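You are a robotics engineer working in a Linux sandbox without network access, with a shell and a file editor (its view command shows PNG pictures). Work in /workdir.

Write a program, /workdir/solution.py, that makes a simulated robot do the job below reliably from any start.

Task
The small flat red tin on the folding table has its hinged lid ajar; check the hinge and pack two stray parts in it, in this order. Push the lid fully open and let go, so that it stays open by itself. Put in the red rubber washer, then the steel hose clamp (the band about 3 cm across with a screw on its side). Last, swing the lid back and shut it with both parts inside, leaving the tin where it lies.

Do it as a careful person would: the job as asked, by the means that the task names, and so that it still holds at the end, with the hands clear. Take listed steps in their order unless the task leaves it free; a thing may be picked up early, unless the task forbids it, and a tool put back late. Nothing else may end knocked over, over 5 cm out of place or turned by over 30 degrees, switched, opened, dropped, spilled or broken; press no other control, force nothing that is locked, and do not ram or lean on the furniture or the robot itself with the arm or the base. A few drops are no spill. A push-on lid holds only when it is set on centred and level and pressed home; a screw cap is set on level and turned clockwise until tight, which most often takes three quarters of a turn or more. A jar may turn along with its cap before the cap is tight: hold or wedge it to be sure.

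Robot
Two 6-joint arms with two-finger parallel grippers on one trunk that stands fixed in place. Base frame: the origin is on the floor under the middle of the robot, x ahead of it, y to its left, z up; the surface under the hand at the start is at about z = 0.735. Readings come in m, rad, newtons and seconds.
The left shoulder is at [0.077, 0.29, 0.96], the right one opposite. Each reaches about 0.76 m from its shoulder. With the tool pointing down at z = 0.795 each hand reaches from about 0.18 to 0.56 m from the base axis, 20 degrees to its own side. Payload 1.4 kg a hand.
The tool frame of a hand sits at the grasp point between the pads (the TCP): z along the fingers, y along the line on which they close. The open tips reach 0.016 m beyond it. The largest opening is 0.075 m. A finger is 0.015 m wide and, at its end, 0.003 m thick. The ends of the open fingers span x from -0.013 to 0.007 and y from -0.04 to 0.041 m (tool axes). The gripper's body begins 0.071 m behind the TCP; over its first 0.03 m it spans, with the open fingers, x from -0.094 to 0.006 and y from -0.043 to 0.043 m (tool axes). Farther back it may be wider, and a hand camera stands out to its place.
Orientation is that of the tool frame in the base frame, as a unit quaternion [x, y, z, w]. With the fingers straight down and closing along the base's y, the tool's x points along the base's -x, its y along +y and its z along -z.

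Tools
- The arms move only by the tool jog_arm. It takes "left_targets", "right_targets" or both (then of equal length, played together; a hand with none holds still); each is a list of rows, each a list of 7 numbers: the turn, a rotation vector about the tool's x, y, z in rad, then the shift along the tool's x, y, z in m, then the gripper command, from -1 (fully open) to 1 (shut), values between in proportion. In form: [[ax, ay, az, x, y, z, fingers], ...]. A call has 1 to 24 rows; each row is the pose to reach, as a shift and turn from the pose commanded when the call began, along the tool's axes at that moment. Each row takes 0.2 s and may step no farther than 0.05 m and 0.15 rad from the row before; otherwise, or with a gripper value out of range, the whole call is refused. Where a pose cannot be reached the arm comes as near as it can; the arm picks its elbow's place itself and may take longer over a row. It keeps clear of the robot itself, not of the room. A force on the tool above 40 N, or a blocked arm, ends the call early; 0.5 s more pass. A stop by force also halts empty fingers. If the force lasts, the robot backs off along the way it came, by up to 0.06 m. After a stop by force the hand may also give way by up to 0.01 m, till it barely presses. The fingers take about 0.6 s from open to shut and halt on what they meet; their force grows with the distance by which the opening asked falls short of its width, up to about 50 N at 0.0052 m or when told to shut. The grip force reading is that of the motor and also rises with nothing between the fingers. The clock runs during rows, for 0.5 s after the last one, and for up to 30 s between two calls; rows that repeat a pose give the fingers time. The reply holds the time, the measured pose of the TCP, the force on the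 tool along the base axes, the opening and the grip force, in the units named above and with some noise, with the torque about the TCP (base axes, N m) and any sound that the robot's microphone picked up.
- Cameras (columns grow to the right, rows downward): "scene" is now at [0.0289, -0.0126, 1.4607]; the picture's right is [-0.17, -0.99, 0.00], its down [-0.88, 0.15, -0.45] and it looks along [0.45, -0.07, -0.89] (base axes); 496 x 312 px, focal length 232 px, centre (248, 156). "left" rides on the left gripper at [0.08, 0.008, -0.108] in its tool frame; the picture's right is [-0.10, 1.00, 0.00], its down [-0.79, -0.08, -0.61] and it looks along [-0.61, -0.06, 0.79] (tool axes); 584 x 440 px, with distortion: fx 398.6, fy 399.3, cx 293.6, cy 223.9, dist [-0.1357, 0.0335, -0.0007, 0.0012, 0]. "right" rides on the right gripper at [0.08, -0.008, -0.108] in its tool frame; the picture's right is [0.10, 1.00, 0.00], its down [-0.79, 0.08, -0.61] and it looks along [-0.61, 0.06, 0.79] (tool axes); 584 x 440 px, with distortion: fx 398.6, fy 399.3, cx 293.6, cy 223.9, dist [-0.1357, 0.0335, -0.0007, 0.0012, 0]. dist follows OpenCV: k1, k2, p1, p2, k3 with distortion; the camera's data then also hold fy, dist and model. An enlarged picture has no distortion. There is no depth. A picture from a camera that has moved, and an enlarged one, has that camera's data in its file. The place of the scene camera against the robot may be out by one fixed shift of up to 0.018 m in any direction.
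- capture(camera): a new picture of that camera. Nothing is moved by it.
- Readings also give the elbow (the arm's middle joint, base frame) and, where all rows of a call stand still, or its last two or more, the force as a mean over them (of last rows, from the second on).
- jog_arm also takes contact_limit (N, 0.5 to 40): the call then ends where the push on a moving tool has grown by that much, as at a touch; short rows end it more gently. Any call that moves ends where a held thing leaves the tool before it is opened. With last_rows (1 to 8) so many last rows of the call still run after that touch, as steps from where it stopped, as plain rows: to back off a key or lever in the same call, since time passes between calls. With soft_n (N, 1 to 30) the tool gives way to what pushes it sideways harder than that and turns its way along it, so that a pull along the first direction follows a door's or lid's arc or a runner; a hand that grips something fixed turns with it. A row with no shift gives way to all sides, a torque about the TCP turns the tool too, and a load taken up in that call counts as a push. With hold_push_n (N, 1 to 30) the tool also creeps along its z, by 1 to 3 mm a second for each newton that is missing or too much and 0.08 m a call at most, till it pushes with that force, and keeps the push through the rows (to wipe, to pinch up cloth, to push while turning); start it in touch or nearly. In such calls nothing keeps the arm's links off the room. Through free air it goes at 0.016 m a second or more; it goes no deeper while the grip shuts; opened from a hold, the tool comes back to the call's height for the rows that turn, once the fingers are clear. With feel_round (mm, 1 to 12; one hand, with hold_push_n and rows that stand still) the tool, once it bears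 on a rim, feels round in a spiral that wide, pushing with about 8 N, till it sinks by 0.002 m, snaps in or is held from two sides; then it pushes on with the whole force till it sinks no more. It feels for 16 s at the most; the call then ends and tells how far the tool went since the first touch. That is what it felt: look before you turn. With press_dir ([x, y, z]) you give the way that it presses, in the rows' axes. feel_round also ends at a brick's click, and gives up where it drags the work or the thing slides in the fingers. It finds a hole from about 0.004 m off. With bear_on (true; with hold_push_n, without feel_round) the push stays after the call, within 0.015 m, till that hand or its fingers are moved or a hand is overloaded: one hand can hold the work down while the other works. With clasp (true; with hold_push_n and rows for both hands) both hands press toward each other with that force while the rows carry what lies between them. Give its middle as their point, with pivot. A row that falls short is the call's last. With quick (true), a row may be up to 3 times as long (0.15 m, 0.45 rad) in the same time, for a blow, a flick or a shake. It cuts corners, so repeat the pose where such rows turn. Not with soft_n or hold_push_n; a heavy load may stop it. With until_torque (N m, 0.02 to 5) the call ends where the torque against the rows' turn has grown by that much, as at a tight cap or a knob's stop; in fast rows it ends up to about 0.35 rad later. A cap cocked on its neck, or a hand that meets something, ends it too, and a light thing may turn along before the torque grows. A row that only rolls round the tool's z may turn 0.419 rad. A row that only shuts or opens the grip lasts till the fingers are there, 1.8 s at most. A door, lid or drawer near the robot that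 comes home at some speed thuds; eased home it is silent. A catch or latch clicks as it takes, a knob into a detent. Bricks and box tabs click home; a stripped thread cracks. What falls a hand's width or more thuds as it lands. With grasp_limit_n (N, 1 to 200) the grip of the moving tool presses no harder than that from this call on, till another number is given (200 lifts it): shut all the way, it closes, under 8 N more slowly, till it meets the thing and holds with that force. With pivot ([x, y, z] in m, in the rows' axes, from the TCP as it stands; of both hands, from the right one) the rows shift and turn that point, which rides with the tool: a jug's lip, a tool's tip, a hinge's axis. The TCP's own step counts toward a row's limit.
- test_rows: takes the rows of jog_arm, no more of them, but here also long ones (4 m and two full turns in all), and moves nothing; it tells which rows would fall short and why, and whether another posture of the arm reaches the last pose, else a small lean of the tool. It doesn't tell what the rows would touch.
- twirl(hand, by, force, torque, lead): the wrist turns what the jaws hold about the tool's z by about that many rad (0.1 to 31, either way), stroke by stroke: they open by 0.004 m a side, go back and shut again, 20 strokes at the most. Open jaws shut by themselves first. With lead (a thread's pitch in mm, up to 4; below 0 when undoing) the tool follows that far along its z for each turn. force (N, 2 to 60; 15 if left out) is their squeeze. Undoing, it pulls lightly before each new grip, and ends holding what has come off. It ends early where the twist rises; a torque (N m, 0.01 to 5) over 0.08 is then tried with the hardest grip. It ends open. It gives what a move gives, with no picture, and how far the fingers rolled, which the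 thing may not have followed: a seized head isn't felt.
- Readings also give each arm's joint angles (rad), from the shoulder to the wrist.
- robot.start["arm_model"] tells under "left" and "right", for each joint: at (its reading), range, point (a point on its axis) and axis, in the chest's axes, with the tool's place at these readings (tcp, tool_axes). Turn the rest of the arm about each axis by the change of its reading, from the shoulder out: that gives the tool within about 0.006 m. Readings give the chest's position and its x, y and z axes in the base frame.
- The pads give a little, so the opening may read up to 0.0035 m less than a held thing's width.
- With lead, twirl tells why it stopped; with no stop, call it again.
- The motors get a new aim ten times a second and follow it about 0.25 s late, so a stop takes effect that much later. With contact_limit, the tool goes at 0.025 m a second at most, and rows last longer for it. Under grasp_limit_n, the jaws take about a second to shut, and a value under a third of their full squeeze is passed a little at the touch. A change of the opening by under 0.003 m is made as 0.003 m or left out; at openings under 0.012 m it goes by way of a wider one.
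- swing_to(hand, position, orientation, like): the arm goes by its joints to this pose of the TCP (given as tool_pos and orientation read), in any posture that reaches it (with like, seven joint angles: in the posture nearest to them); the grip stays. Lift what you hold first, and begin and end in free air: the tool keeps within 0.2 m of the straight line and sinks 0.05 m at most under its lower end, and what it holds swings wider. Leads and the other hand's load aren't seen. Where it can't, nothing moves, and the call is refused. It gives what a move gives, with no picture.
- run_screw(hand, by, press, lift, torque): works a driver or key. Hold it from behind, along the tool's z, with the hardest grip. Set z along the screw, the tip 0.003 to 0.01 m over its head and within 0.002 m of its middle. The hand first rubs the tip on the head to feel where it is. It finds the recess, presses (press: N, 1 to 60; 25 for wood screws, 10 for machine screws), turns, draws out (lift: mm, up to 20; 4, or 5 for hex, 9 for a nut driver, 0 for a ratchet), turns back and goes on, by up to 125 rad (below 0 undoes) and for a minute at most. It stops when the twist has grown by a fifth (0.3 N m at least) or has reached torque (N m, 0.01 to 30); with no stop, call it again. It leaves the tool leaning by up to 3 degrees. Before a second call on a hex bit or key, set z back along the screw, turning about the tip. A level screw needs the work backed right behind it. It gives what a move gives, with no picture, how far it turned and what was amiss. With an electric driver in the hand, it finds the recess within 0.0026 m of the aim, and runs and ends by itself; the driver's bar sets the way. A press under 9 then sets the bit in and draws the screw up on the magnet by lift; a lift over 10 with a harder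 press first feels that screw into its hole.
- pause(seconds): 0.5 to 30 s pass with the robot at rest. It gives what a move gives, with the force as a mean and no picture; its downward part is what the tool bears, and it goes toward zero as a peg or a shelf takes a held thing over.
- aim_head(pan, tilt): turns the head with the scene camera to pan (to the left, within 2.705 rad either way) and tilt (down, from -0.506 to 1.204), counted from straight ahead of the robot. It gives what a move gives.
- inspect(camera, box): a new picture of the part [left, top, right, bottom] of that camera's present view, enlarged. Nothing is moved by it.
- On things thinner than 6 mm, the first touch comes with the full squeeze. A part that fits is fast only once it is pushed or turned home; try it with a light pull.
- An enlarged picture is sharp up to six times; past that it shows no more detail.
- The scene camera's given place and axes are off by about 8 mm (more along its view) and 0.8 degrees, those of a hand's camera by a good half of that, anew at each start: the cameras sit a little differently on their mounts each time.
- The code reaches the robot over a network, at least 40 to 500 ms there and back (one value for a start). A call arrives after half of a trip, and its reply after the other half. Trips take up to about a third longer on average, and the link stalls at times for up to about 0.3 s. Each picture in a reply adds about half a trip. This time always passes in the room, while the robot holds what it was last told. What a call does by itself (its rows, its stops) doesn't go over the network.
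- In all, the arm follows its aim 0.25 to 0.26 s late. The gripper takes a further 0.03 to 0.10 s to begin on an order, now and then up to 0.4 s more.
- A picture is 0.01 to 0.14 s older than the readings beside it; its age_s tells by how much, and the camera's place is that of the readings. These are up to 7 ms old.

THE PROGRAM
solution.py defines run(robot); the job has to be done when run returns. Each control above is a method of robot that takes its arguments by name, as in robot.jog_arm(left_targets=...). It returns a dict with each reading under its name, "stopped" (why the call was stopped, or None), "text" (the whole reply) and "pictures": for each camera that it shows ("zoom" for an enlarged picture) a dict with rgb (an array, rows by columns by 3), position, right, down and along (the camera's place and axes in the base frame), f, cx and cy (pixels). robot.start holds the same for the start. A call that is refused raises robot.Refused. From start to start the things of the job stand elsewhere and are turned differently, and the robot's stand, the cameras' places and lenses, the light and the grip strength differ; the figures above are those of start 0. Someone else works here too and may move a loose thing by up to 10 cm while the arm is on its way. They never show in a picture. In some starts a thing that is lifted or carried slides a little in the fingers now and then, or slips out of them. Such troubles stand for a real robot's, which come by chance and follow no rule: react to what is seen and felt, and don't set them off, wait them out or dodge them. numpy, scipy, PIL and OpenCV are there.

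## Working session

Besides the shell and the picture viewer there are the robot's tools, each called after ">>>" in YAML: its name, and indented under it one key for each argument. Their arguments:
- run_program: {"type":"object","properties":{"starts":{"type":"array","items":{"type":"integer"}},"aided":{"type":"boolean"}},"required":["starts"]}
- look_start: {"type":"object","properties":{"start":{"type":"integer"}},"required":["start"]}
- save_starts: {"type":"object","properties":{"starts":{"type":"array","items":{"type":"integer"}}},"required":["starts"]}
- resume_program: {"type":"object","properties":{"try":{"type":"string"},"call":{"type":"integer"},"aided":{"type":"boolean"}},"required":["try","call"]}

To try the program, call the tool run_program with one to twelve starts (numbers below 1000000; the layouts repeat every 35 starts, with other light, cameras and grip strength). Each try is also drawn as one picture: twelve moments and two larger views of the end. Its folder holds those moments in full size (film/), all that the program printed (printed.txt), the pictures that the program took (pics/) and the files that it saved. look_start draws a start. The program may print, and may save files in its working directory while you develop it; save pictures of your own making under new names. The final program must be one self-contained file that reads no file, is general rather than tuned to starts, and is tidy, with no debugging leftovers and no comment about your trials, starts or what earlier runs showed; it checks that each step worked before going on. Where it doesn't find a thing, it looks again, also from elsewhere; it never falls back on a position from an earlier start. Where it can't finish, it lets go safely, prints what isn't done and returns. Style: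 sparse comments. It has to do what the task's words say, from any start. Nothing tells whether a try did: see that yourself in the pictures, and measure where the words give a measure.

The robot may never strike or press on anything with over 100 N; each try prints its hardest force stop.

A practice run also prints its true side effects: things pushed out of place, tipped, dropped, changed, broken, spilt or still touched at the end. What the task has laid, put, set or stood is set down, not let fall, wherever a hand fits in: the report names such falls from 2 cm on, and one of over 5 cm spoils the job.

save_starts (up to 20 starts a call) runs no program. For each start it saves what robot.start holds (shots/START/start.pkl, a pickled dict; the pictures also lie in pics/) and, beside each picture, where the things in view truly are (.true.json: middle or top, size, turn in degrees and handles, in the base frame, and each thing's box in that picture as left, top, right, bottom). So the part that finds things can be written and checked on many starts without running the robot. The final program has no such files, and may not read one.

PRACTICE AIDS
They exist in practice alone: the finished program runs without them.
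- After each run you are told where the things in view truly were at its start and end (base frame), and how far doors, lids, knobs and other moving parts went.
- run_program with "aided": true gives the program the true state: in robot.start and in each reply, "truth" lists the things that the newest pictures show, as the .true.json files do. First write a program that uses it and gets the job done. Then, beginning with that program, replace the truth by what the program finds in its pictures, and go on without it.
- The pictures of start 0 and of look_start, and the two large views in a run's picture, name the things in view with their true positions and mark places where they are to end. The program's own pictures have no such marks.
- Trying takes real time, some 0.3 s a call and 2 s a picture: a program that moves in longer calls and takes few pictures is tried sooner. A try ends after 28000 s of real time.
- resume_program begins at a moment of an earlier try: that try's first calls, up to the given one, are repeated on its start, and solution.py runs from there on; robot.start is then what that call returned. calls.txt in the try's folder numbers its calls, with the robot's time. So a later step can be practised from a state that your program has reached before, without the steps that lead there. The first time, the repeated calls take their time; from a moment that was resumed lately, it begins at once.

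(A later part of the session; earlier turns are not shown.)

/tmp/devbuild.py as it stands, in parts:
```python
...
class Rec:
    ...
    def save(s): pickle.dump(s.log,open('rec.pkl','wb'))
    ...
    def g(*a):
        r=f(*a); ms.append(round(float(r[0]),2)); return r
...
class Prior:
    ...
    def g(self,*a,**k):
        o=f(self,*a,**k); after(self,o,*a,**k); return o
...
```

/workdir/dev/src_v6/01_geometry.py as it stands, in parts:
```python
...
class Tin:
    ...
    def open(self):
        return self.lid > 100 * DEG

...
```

```bash
cd /workdir; sed -n 1000,1465p solution.py
```

```text
            plans += [self.together(*hands) if self.last else self.alone(hands[0]) for hands in permutations(SIDES)]
            plans.sort(key=lambda plan: plan[0])
            if plans[0][0] < 4:
                break
        return plans[0]


class CarryPlan:
    """Chooses a hand, its axes and a low way to take a part to one of some spots. The jaws close level."""
    LEANS, YAWS = np.meshgrid(np.arange(-40, 41, 10) * DEG, np.arange(0, 360, 10) * DEG, indexing="ij")
    AXES = turn(YAWS[..., None] * UP) @ turn(LEANS[..., None] * [0, 1, 0]) @ DOWN
    PAD = np.array([[x, 0, TIP - depth] for depth in np.arange(0, 0.016, 0.001)
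                    for x in np.arange(0.0065, -0.0047 - 0.88 * depth, -0.001)])

    def __init__(self, model, ground, part, others):
        self.model, self.ground, self.part, self.others = model, ground, part, others
        self.points, self.radii = hand_shape(part.jaws)

    def grasping(self, spot, R):
        """The tool's place with the fingertips down on the surface and the pads' middles on a part at this spot."""
        pad = placed(self.PAD, np.zeros(3), R)
        lowest = pad[..., 2].min(-1, keepdims=True)
        touching = pad[..., 2:] < lowest[..., None] + self.part.height
        return spot - np.concatenate([(pad[..., :2] * touching).sum(-2) / touching.sum(-2), lowest], -1)

    def clearance(self, points, radii):
        tin = self.model.tin
        local = tin.local(points)
        free = [self.ground.clearance(points), wall_distance(local), lid_distance(local, tin.lid, tin.lid),
                np.where(radii > 0, local[..., 2] - 0.02, 1), *(other.distance(points) for other in self.others)]
        return (np.min(free, 0) - radii).min(-1)

    def rate(self, name, spot):
        R = self.AXES
        p = self.grasping(spot, R)
        p = np.array([p, p - 0.025 * R[..., 2], p - BACK_OFF * R[..., 2], p + 0.03 * UP])
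        q = self.model.joints(name, p, R)
        cost = awkwardness(name, q) + np.abs(self.LEANS / 0.7) ** 3
        near = cost < 10
        cost[near] += shortfall(self.clearance(placed(self.points, p[:, near], R[near]), self.radii).min(0), 0.002, 0.012)
        return cost, q[0, ..., 5]

    def rate_pick(self, name):
        tin, part = self.model.tin, self.part
        cost, roll = self.rate(name, part.place)
        eye = self.grasping(part.place, self.AXES) + self.AXES @ (self.model.mounts[name][0] - LOOK_FROM * UP)
        sight = lid_distance(tin.local(np.linspace(part.place, eye, 20)), tin.lid, tin.lid).min(0)
        askew = np.sin(self.YAWS - part.facing) ** 2 * (part.reach > part.radius)
        return cost + 8 * np.clip(1 - sight / 0.015, 0, 1) ** 2 + 2 * askew, roll

    def best(self, spots, jitter):
        """The cost, the hand, its axes at the part, and its pose at the chosen one of these (spot, cost) pairs."""
        options = []
        for name in SIDES:
            pick, roll = self.rate_pick(name)
            for spot, extra in spots:
                put, last_roll = self.rate(name, spot)
                put += sum(shortfall(other.distance(spot) - self.part.reach, 0.002, 0.012) for other in self.others)
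                rolled = roll[:, :, None] - last_roll[:, None]
                cost = extra + (pick + jitter)[:, :, None] + put[:, None] + 0.3 * rolled**2
                lean, first, last = np.unravel_index(cost.argmin(), cost.shape)
                R, last_R = self.AXES[lean, [first, last]]
                options.append((cost.min(), name, R, (self.grasping(spot, last_R), last_R), spot))
        options = [(cost + self.way(name, (self.grasping(self.part.place, R), R), end)[0], name, R, end, spot)
                   for cost, name, R, end, spot in sorted(options, key=lambda option: option[0])[:5]]
        return min(options, key=lambda option: option[0])

    def way(self, name, start, end):
        """Postures from one pose to above the other: straight, or round an end of the tin, and as low as is safe."""
        tin, (first, R), (last, last_R) = self.model.tin, start, end
        a, b = tin.local(first), tin.local(last)
        options = []
        for x, lift in product([None, -0.115, 0.115, -0.14, 0.14], [0.03, 0.045, 0.065, 0.1]):
            detour = [] if x is None else [[x, a[1], a[2]], [x, b[1], b[2]]]
            corners = np.vstack([first, tin.world(np.array([a, *detour, b])) + lift * UP])
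            legs = [np.linspace(p, q, int(norm(q - p) / 0.012) + 2)[1:] for p, q in zip(corners, corners[1:])]
            angle = turn_of(last_R @ R.T)
            level = np.vstack(legs[1:])
            count = max(len(level), int(norm(angle) / 0.08))
            level = level[np.linspace(0, len(level) - 1, count).round().astype(int)]
            share = np.r_[np.zeros(len(legs[0])), np.linspace(0, 1, count)]
            p, axes = np.vstack([legs[0], level]), turn(share[:, None] * angle) @ R
            q = self.model.joints(name, p, axes)
            free = self.clearance(placed(self.points, p, axes), self.radii)[len(legs[0]):]
            options.append((shortfall(free.min(), 0.004, 0.011) + 0.5 * awkwardness(name, q) + 15 * lift + 0.01 * count, q))
        return min(options, key=lambda option: option[0])


# ---------------------------------------------------------------- the job

class Job:
    OPEN_ENOUGH, HALF_SHUT, SHUT_ENOUGH = 126 * DEG, 55 * DEG, 2.5 * DEG
    PLAIN = 0.555
    NEAR_TILES = list(product([0.33, 0.52], [-0.1, 0.17]))
    FAR_TILES = [(0.33, 0.4), (0.52, 0.4), (0.7, 0.25), (0.7, -0.05), (0.42, -0.35)]

    def __init__(self, robot):
        self.robot, self.model, self.ground = robot, Model(robot.start), Ground()
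        self.arms = {name: Arm(robot, self.model, name) for name in SIDES}
        self.arms["left"].other, self.arms["right"].other = self.arms["right"], self.arms["left"]
        self.parts = [Part("washer", red=True, bore=0.0028, radius=0.0105, reach=0.0105, height=0.006, jaws=0.039),
                      Part("hose clamp", red=False, bore=0.011, radius=0.012, reach=0.019, height=0.009, jaws=0.047)]
        self.head, self.random, self.failures = None, np.random.default_rng(0), 0
        self.calibrated = self.opened = self.shut = False

    # ------------------------------------------------------------ looking

    def picture(self, camera, box=None):
        """A picture, with the places marked that the arms hide in it."""
        if box is None:
            view = View.of(camera, self.robot.capture(camera=camera)["pictures"][camera])
        else:
            view = View.of(camera, self.robot.inspect(camera=camera, box=box)["pictures"]["zoom"])
        seen, hidden = self.model.corrected(view), np.zeros(view.rgb.shape[:2], np.uint8)
        for arm in self.arms.values():
            faces = np.vstack([finger_points(arm.opening), finger_points(arm.opening, outside=False)])
            fingers = seen.project(placed(faces, *arm.pose))
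            for finger in (fingers[0::2], fingers[1::2]) if seen.depth(arm.pose[0]) > 0.05 else ():
                cv2.fillConvexPoly(hidden, cv2.convexHull(np.int32(finger)), 1)
            for ball, radius in zip(self.model.balls(arm.name, arm.q)[5:], BALL_RADII[5:]):
                if arm.name != camera and seen.depth(ball) > radius:
                    size = seen.lens[0, 0] * radius / seen.depth(ball)
                    cv2.circle(hidden, tuple(map(int, seen.project(ball))), int(size), 1, -1)
        view.hidden = cv2.dilate(hidden, np.ones((15, 15), np.uint8)) > 0
        return view

    def close_up(self, view, spot, width):
        """A new, enlarged picture of the part of a view that is about that wide at a spot."""
        seen = self.model.corrected(view)
        size = np.array(seen.rgb.shape[1::-1])
        half = size * np.clip(seen.lens[0, 0] * width / seen.depth(spot) / size[0], 0.1, 1) / 2
        middle = np.clip(seen.project(spot), half, size - half)
        return self.picture(view.camera, [int(v) for v in np.r_[middle - half, middle + half]])

    def tin_close_up(self, tin, width=0.3):
        return self.close_up(self.head, tin.origin + 0.02 * UP, width)

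    def viewpoint(self, arm, spot, distance, roll, lean, sway=0.0):
        """The reachable posture nearest to these angles from which the hand camera sees the spot beyond the fingers."""
        out = (spot - shoulder(arm.side)) * [1, 1, 0]
        angles = np.array(list(product(np.arange(-100, 101, 10), np.arange(-20, 51, 10), [sway / 2, sway])))
        leans = Rotation.from_euler("XYZ", angles[:, ::-1] * [1, -1, 1], True).as_matrix()
        R = turn(UP * np.arctan2(out[1], out[0])) @ leans @ DOWN
        q = arm.joints(spot - R @ (self.model.mounts[arm.name][0] + distance * np.array([-0.37, 0, 0.93])), R)
        balls = self.model.balls(arm.name, q)
        lowest = (balls[..., 2] - BALL_RADII).min(-1) - TABLE
        lacking = np.maximum([0.15 - joint_room(q), 0.115 - lowest, 0.03 - deck_gap(balls)], 0).sum(0)
        return q[np.argmin(norm((angles - [roll, lean, sway]) * [1, 2, 1]) + 1e4 * lacking)]

    def park(self):
        for arm in sorted(self.arms.values(), key=lambda arm: -arm.pose[0][2]):
            arm.travel(PARKED)

    def find_tin(self, matched=0.0):
        """Search the table and judge each likely tin in a close-up. It has to beat a fit that has matched so well."""
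        lids = np.array([0, 25, 45, 65, 90, 110, 130]) * DEG
        for pan in (0.1, -0.35, 0.55):
            self.robot.aim_head(pan=pan, tilt=1.05)
            self.head = self.picture("scene")
            spot = np.array([0.42 * np.cos(pan - 0.1), 0.42 * np.sin(pan - 0.1), TABLE])
            rough = self.model.search_tin(self.close_up(self.head, spot, 0.7), lids)
            share, best = self.model.likeliest((fit.measure_tin(self.tin_close_up(fit.tin)), fit) for _, fit in rough)
            if share > matched:
                self.model.state, self.model.spread = best.state, best.spread
            if share or matched:
                return
        raise Failed("the tin was not found")

    def check_tin(self):
        """Measure the tin and its lid anew, with the arms out of the way."""
        self.park()
        matched = self.model.measure_tin(self.tin_close_up(self.model.tin))
        if matched < 0.8:
            self.find_tin(matched)

    def confirm_tin(self, arm):
        """Measure the tin from a hand that is about to touch it, and make sure that it still is where it was."""
        before, model = self.model.tin, self.model
        model.doubt_tin(0.003, 1 * DEG, 1 * DEG)
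        if not model.track_tin(self.picture(arm.name), least=0.85):
            view = self.tin_close_up(model.tin, 0.4)
            if not model.track_tin(view) and not arm.other.engaged:
                matched, model = model.likeliest(model.search_tin(view, [before.lid]))
                if matched < 0.75:
                    return
        if norm(model.tin.world(BODY_POINTS) - before.world(BODY_POINTS)).max() > 0.012:
            raise Failed("the tin has moved")

    def calibrate(self):
        self.model.forget()
        self.park()
        self.find_tin()
        for arm in self.arms.values():
            views, fits = [], 0
            for distance, *angles in [(0.34, 0, 10, 0), (0.29, 60, 10, 0), (0.29, -60, 10, 0), (0.29, 0, 0, 25),
                                      (0.29, 0, 30, -25), (0.3, 30, 20, 15), (0.3, -30, 20, -15)]:
                arm.travel(self.viewpoint(arm, self.model.tin.origin + 0.02 * UP, distance, *angles), 0.115)
                views.append(self.picture(arm.name))
                fits += self.model.track_tin(views[-1]) > 0
                if fits == 5:
                    break
            self.model.learn_mount(views)
            before = self.model.tin
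            self.check_tin()
            if fits < 3 or norm(self.model.tin.corners() - before.corners()).max() > 0.008:
                raise Failed(f"the {arm.name} hand's camera did not see the tin where the head sees it")
        self.calibrated = True

    def rounds_of_views(self):
        """Calibrated views of the table, each with its middle: first from the head, then from the hands, behind the tin."""
        for tiles in (self.NEAR_TILES + [self.model.tin.origin[:2]], self.FAR_TILES):
            middles = [np.r_[tile, TABLE] for tile in tiles]
            views = [self.model.corrected(self.close_up(self.head, middle, 0.37)) for middle in middles]
            for view in views:
                self.ground.add(view, self.model.tin)
            yield zip(views, middles)
        origin = self.model.tin.origin
        for arm, (ahead, roll) in product(self.arms.values(), [(0.07, 70), (0.07, -70), (-0.04, 0)]):
            middle = origin + [ahead, -0.04 * arm.side, 0]
            arm.travel(self.viewpoint(arm, middle, 0.29, roll, 0), 0.115)
            view = self.model.corrected(self.picture(arm.name))
            arm.travel(PARKED)
            yield [(view, middle)]

    def behind_tin(self, place):
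        """Whether the tin hides at least some of a part at this place from the head."""
        seen = self.model.corrected(self.head)
        hull = cv2.convexHull(np.float32(seen.project(self.model.tin.corners())))
        return cv2.pointPolygonTest(hull, tuple(seen.project(place)), True) > -0.018 * seen.lens[0, 0] / seen.depth(place)

    def merit(self, part, score, place):
        """A sighting's score, by its nearness to the part's last place and to the robot; 0 in clutter or under the lid."""
        tin = self.model.tin
        inside = beyond_wall(tin.local(place)) < 0
        hidden = not tin.opened_wide if inside else self.ground.at(self.ground.clutter, place) < 0.002
        moved = 0.05 if part.place is None else norm((place - part.place)[:2])
        expected = np.interp(moved, [0.011, 0.013, 0.12, 0.15], [0.12, 0, 0, -0.08])
        remote = np.interp(norm(place[:2]), [0.58, 0.68, 0.72], [0, 0.1, 1])
        return 0.0 if hidden else score - 0.13 * part.red + expected - remote

    def find_parts(self):
        """Map the table and find both parts, looking from more places till they are plain to see."""
        tin, found = self.model.tin, [[(0.0, np.full(3, -1.0 - k), 0.0)] for k in range(len(self.parts))]
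        for views in self.rounds_of_views():
            for (view, middle), (part, known) in product(views, zip(self.parts, found)):
                known += [(score, place, facing) for score, place, facing in sightings(view, part, middle, 0.19)
                          if view.camera == "scene" or self.behind_tin(place)]
            self.ground.classify()
            rated = [[(self.merit(part, score, place), place, facing) for score, place, facing in known]
                     for part, known in zip(self.parts, found)]
            best = max((pair for pair in product(*rated) if norm(pair[0][1] - pair[1][1]) > 0.016),
                       key=lambda pair: pair[0][0] + pair[1][0])
            if all(merit > self.PLAIN or (part.packed and not tin.opened_wide)
                   for part, (merit, *_) in zip(self.parts, best)):
                break
        for part, (merit, place, facing) in zip(self.parts, best):
            if merit > (self.PLAIN if part.packed or tin.opened_wide else 0.42):
                part.packed = beyond_wall(tin.local(place)) < 0
                part.place, part.facing = place + TIN_FLOOR * UP * part.packed, facing
            elif tin.opened_wide and not part.packed:
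                # The one place left to look is under the open lid.
                part.place = tin.world(np.array([0, TIN_HALF[1] + 0.025, 0]))
            elif not part.packed:
                raise Failed(f"the {part.name} was not found")
        self.ground.classify(self.parts)

    def look_closely(self, arm, part):
        """Find the part from a hand above it, and give the line of sight, scaled to a unit of height."""
        view = self.model.corrected(self.close_up(self.picture(arm.name), part.place, 0.11))
        for score, place, _ in sightings(view, part, part.place, 0.02):
            if score > 0.35 and norm(place - part.place) < 0.014:
                part.place = place
                return (place - view.position) / (place - view.position)[2]
        raise Failed(f"the {part.name} is not where it was")

    # ------------------------------------------------------------ the lid

    def hold_tin(self, arm, plan, hold):
        p, R, _ = plan.resting(hold)
        arm.line_up(p + 0.01 * UP, R, 0)
        self.confirm_tin(arm)
        p, R, _ = plan.resting(hold)
        arm.go_in(p + 0.01 * UP, R)
        arm.glide(p + 0.005 * UP, R, 0.003)
        arm.press(p, R, 4.5)
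        if norm(arm.pose[0] - p) > 0.007:
            raise Failed("the hand did not come to rest on the tin")

    def push_lid(self, arm, plan, push):
        arm.line_up(*plan.touching(push, plan.first, LEAD_IN)[:2], 0)
        self.confirm_tin(arm)
        arm.go_in(*plan.touching(push, plan.first, LEAD_IN)[:2])
        end = plan.last + 3 * DEG * plan.opening
        easing = np.linspace(1, 0, int(abs(end - plan.first) / (2.3 * DEG)) + 4) ** 1.6
        steps = [(plan.first, 0.008), (plan.first, 0.004), *((end + (plan.first - end) * share, 0) for share in easing)]
        p, R, _ = map(np.array, zip(*[plan.touching(push, *step) for step in steps]))
        held = arm.other.pose[0]
        for rows in np.split(arm.joints(p, R), [8, 14] if arm.other.engaged else []):
            arm.follow(rows, pressing=True)
            if norm(arm.other.pose[0] - held) > 0.006:
                raise Failed("the other hand lost its hold on the tin")
        if plan.last == 0:
            arm.press(p[-1], R[-1], 4.0)
        arm.glide(*plan.touching(push, end, 0.016)[:2], 0.006)
        arm.back_off()
        arm.travel(PARKED)

    def swing_lid(self, last):
        plan = LidPlan(self.model, self.ground, [part for part in self.parts if part.packed], last, self.random)
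        cost, pusher, push, holder, hold = plan.best()
        if cost > 13:
            raise Failed("there is no room for the hands at the lid")
        if holder:
            self.hold_tin(self.arms[holder], plan, hold)
        self.push_lid(self.arms[pusher], plan, push)
        if holder:
            self.arms[holder].back_off(lift=0.01)
        self.check_tin()
        if abs(self.model.tin.lid - plan.first) < 2 * DEG:
            raise Failed("the lid did not move")

    # ------------------------------------------------------------ the parts

    def check_grip(self, arm, part):
        if not 2 * part.radius - 0.006 < arm.opening < 2 * part.reach + 0.003:
            raise Failed(f"the {part.name} is not in the fingers")

    def straddle(self, arm, p, R, sight):
        """Set the open fingers down round a part. Their landing height corrects its place along the line of sight."""
        arm.go_in(p - 0.014 * R[:, 2], R)
        aim = p
        for tries_left in (2, 1, 0):
            arm.press(aim, R, 1.6)
            aim = p + sight * np.clip(arm.pose[0][2] - p[2], -0.005, 0.007)
            if not tries_left or abs(dot(arm.pose[0] - aim, np.cross(R[:, 1], UP))) < 0.0025:
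                return aim
            arm.glide(arm.pose[0] + 0.005 * UP, R, 0.003)
            arm.settle(aim + 0.005 * UP, R)

    def carry(self, part, spots):
        """Take a part to the best of these (spot, cost) pairs and set it down there."""
        plan = CarryPlan(self.model, self.ground, part, [other for other in self.parts if other is not part])
        jitter = min(self.failures, 3) * self.random.uniform(size=plan.YAWS.shape)
        cost, name, R, (last, last_R), spot = plan.best(spots, jitter)
        if cost > 20:
            raise Failed(f"no hand can reach the {part.name}")
        arm, tin = self.arms[name], self.model.tin
        p = plan.grasping(part.place, R)
        arm.line_up(p, R, part.jaws)
        arm.glide(p - LOOK_FROM * R[:, 2], R)
        sight = self.look_closely(arm, part)
        self.confirm_tin(arm)
        seen = plan.grasping(part.place, R)
        p = self.straddle(arm, seen, R, sight)
        last = last + max(p[2] - seen[2], 0) * UP
        way = plan.way(name, (p, R), (last, last_R))[1]
        try:
            arm.set_opening(0, grasp_limit_n=18)
            self.check_grip(arm, part)
            part.packed = False
            arm.follow(way)
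            self.check_grip(arm, part)
            self.confirm_tin(arm)
            shift = self.model.tin.world(tin.local(spot)) - spot
            arm.go_in(last + shift + 0.012 * UP, last_R)
            arm.settle(last + shift + 0.005 * UP, last_R, within=0.003)
            self.check_grip(arm, part)
        except (Failed, self.robot.Refused):
            self.put_back(arm, part, way, p, R)
            raise
        arm.set_opening(arm.opening + 0.012)
        part.place, part.packed = spot + shift, beyond_wall(tin.local(spot)) < 0
        arm.back_off()

    def put_back(self, arm, part, way, p, R):
        with suppress(Failed, self.robot.Refused):
            if arm.opening > 0.006 and norm(arm.pose[0] - p) > 0.008:
                arm.follow(arm.route(arm.q, way[norm(way - arm.q).argmin()::-1]))
                arm.glide(p + 0.002 * UP, R, 0.004)
        if arm.opening > 0.006:
            arm.set_opening(max(part.jaws, arm.opening + 0.008))

    def pack(self, part):
        self.carry(part, [(self.model.tin.world(np.array([x, y, TIN_FLOOR])), 10 * abs(abs(x) - 0.024))
                          for x, y in product([-0.034, -0.024, -0.01, 0.01, 0.024, 0.034], [-0.008, 0.002])])

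    def beside_lid(self, place):
        """How far a place lies outside the patch where the open lid would keep a hand from it."""
        x, y, _ = np.moveaxis(self.model.tin.local(place), -1, 0)
        return np.maximum(np.abs(x) - TIN_HALF[0] - 0.03, np.abs(y - TIN_HALF[1] - 0.036) - 0.036)

    def covered(self, part):
        """Whether the lid keeps the hands from a part, or may do so once it is open."""
        if self.beside_lid(part.place) > 0:
            return False
        plan = CarryPlan(self.model, self.ground, part, [])
        cost = min(plan.rate_pick(name)[0].min() for name in SIDES)
        return not self.model.tin.opened_wide or cost > 4 - self.failures / 2

    def move_aside(self, part):
        """Take a part to a bare spot nearby that the open lid does not hang over."""
        tin = self.model.tin
        spots = tin.world(np.array(list(product(np.arange(-0.15, 0.16, 0.015), np.arange(-0.12, 0.19, 0.015), [0]))))
        free = np.min([self.ground.at(self.ground.bare, spots) + 0.005, self.ground.clearance(spots),
                       beyond_wall(tin.local(spots)) - 0.015,
                       *(other.distance(spots) for other in self.parts if other is not part)], 0)
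        cost = shortfall(free, 0.02, 0.045) + shortfall(self.beside_lid(spots), 0.01, 0.04) + 10 * norm(spots - part.place)
        self.carry(part, [(spots[i], cost[i]) for i in cost.argsort()[:8]])

    # ------------------------------------------------------------ the order of work

    def step(self):
        """See how things stand, and do what is due next."""
        if not self.calibrated:
            self.calibrate()
        self.check_tin()
        tin = self.model.tin
        self.opened |= tin.lid > self.OPEN_ENOUGH
        if tin.opened_wide or not all(part.packed for part in self.parts):
            self.find_parts()
        clamp = self.parts[1]
        loose = [part for part in self.parts if not part.packed]
        covered = [part for part in loose if self.covered(part)]
        if not loose and tin.lid < self.SHUT_ENOUGH:
            self.shut = True
        elif not loose:
            self.swing_lid(self.HALF_SHUT if tin.lid > 70 * DEG else 0)
        elif covered and tin.opened_wide:
            self.swing_lid(self.HALF_SHUT)
        elif covered:
            self.move_aside(covered[0])
        elif tin.lid < self.OPEN_ENOUGH:
            self.swing_lid(FULLY_OPEN)
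        elif clamp.packed:
            self.move_aside(clamp)
        else:
            self.pack(loose[0])

    def retreat(self):
        for arm in sorted(self.arms.values(), key=lambda arm: -arm.pose[0][2]):
            with suppress(Failed, self.robot.Refused):
                if arm.engaged:
                    arm.back_off(lift=0.003)
                arm.travel(PARKED)

    def undone(self):
        steps = [("open the lid", self.opened), *((f"put in the {part.name}", part.packed) for part in self.parts),
                 ("shut the lid", self.shut)]
        return [step for step, done in steps if not done]


def run(robot):
    job = Job(robot)
    for _ in range(24):
        try:
            job.step()
        except (Failed, robot.Refused, ValueError, cv2.error) as reason:
            print(f"Backing off: {reason}")
            job.failures += 1
            job.calibrated &= job.failures % 4 > 0
            job.retreat()
        if job.shut or job.failures == 10:
            break
    job.retreat()
    undone = job.undone()
    print("Not done: " + ", ".join(undone) if undone else "Done: both parts are in the tin and its lid is shut.")
```

```bash
cd /workdir; cp solution.py dev/solution_v11_final.py; python - <<'E'
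import glob,os
from PIL import Image, ImageDraw
d='runs/045_start1041'
n=sorted(int(os.path.basename(f)[:3]) for f in glob.glob(d+'/pics/*_zoom.png'))
print(n)
groups=[]
for a in n:
    if groups and a-groups[-1][-1]<=2: groups[-1].append(a)
    else: groups.append([a])
pick=[g[0] for g in groups]
W,H=248,156
im=Image.new('RGB',(6*W,((len(pick)+5)//6)*H))
for k,a in enumerate(pick):
    p=Image.open('%s/pics/%03d_zoom.png'%(d,a)).convert('RGB').resize((W,H),Image.LANCZOS)
    ImageDraw.Draw(p).text((3,3),str(a),fill=(0,0,255)); im.paste(p,((k%6)*W,(k//6)*H))
im.save('/tmp/v2.png')
E
```

```text
[6, 7, 8, 9, 10, 11, 12, 13, 14, 30, 46, 47, 48, 49, 50, 51, 52, 71, 88, 89, 90, 91, 92, 93, 100, 103, 121, 132, 133, 134, 135, 136, 137, 144, 146, 154, 164, 166, 167, 168, 169, 170, 202, 203, 221, 224, 225, 226, 227, 228, 229, 230, 231, 232, 233]
```

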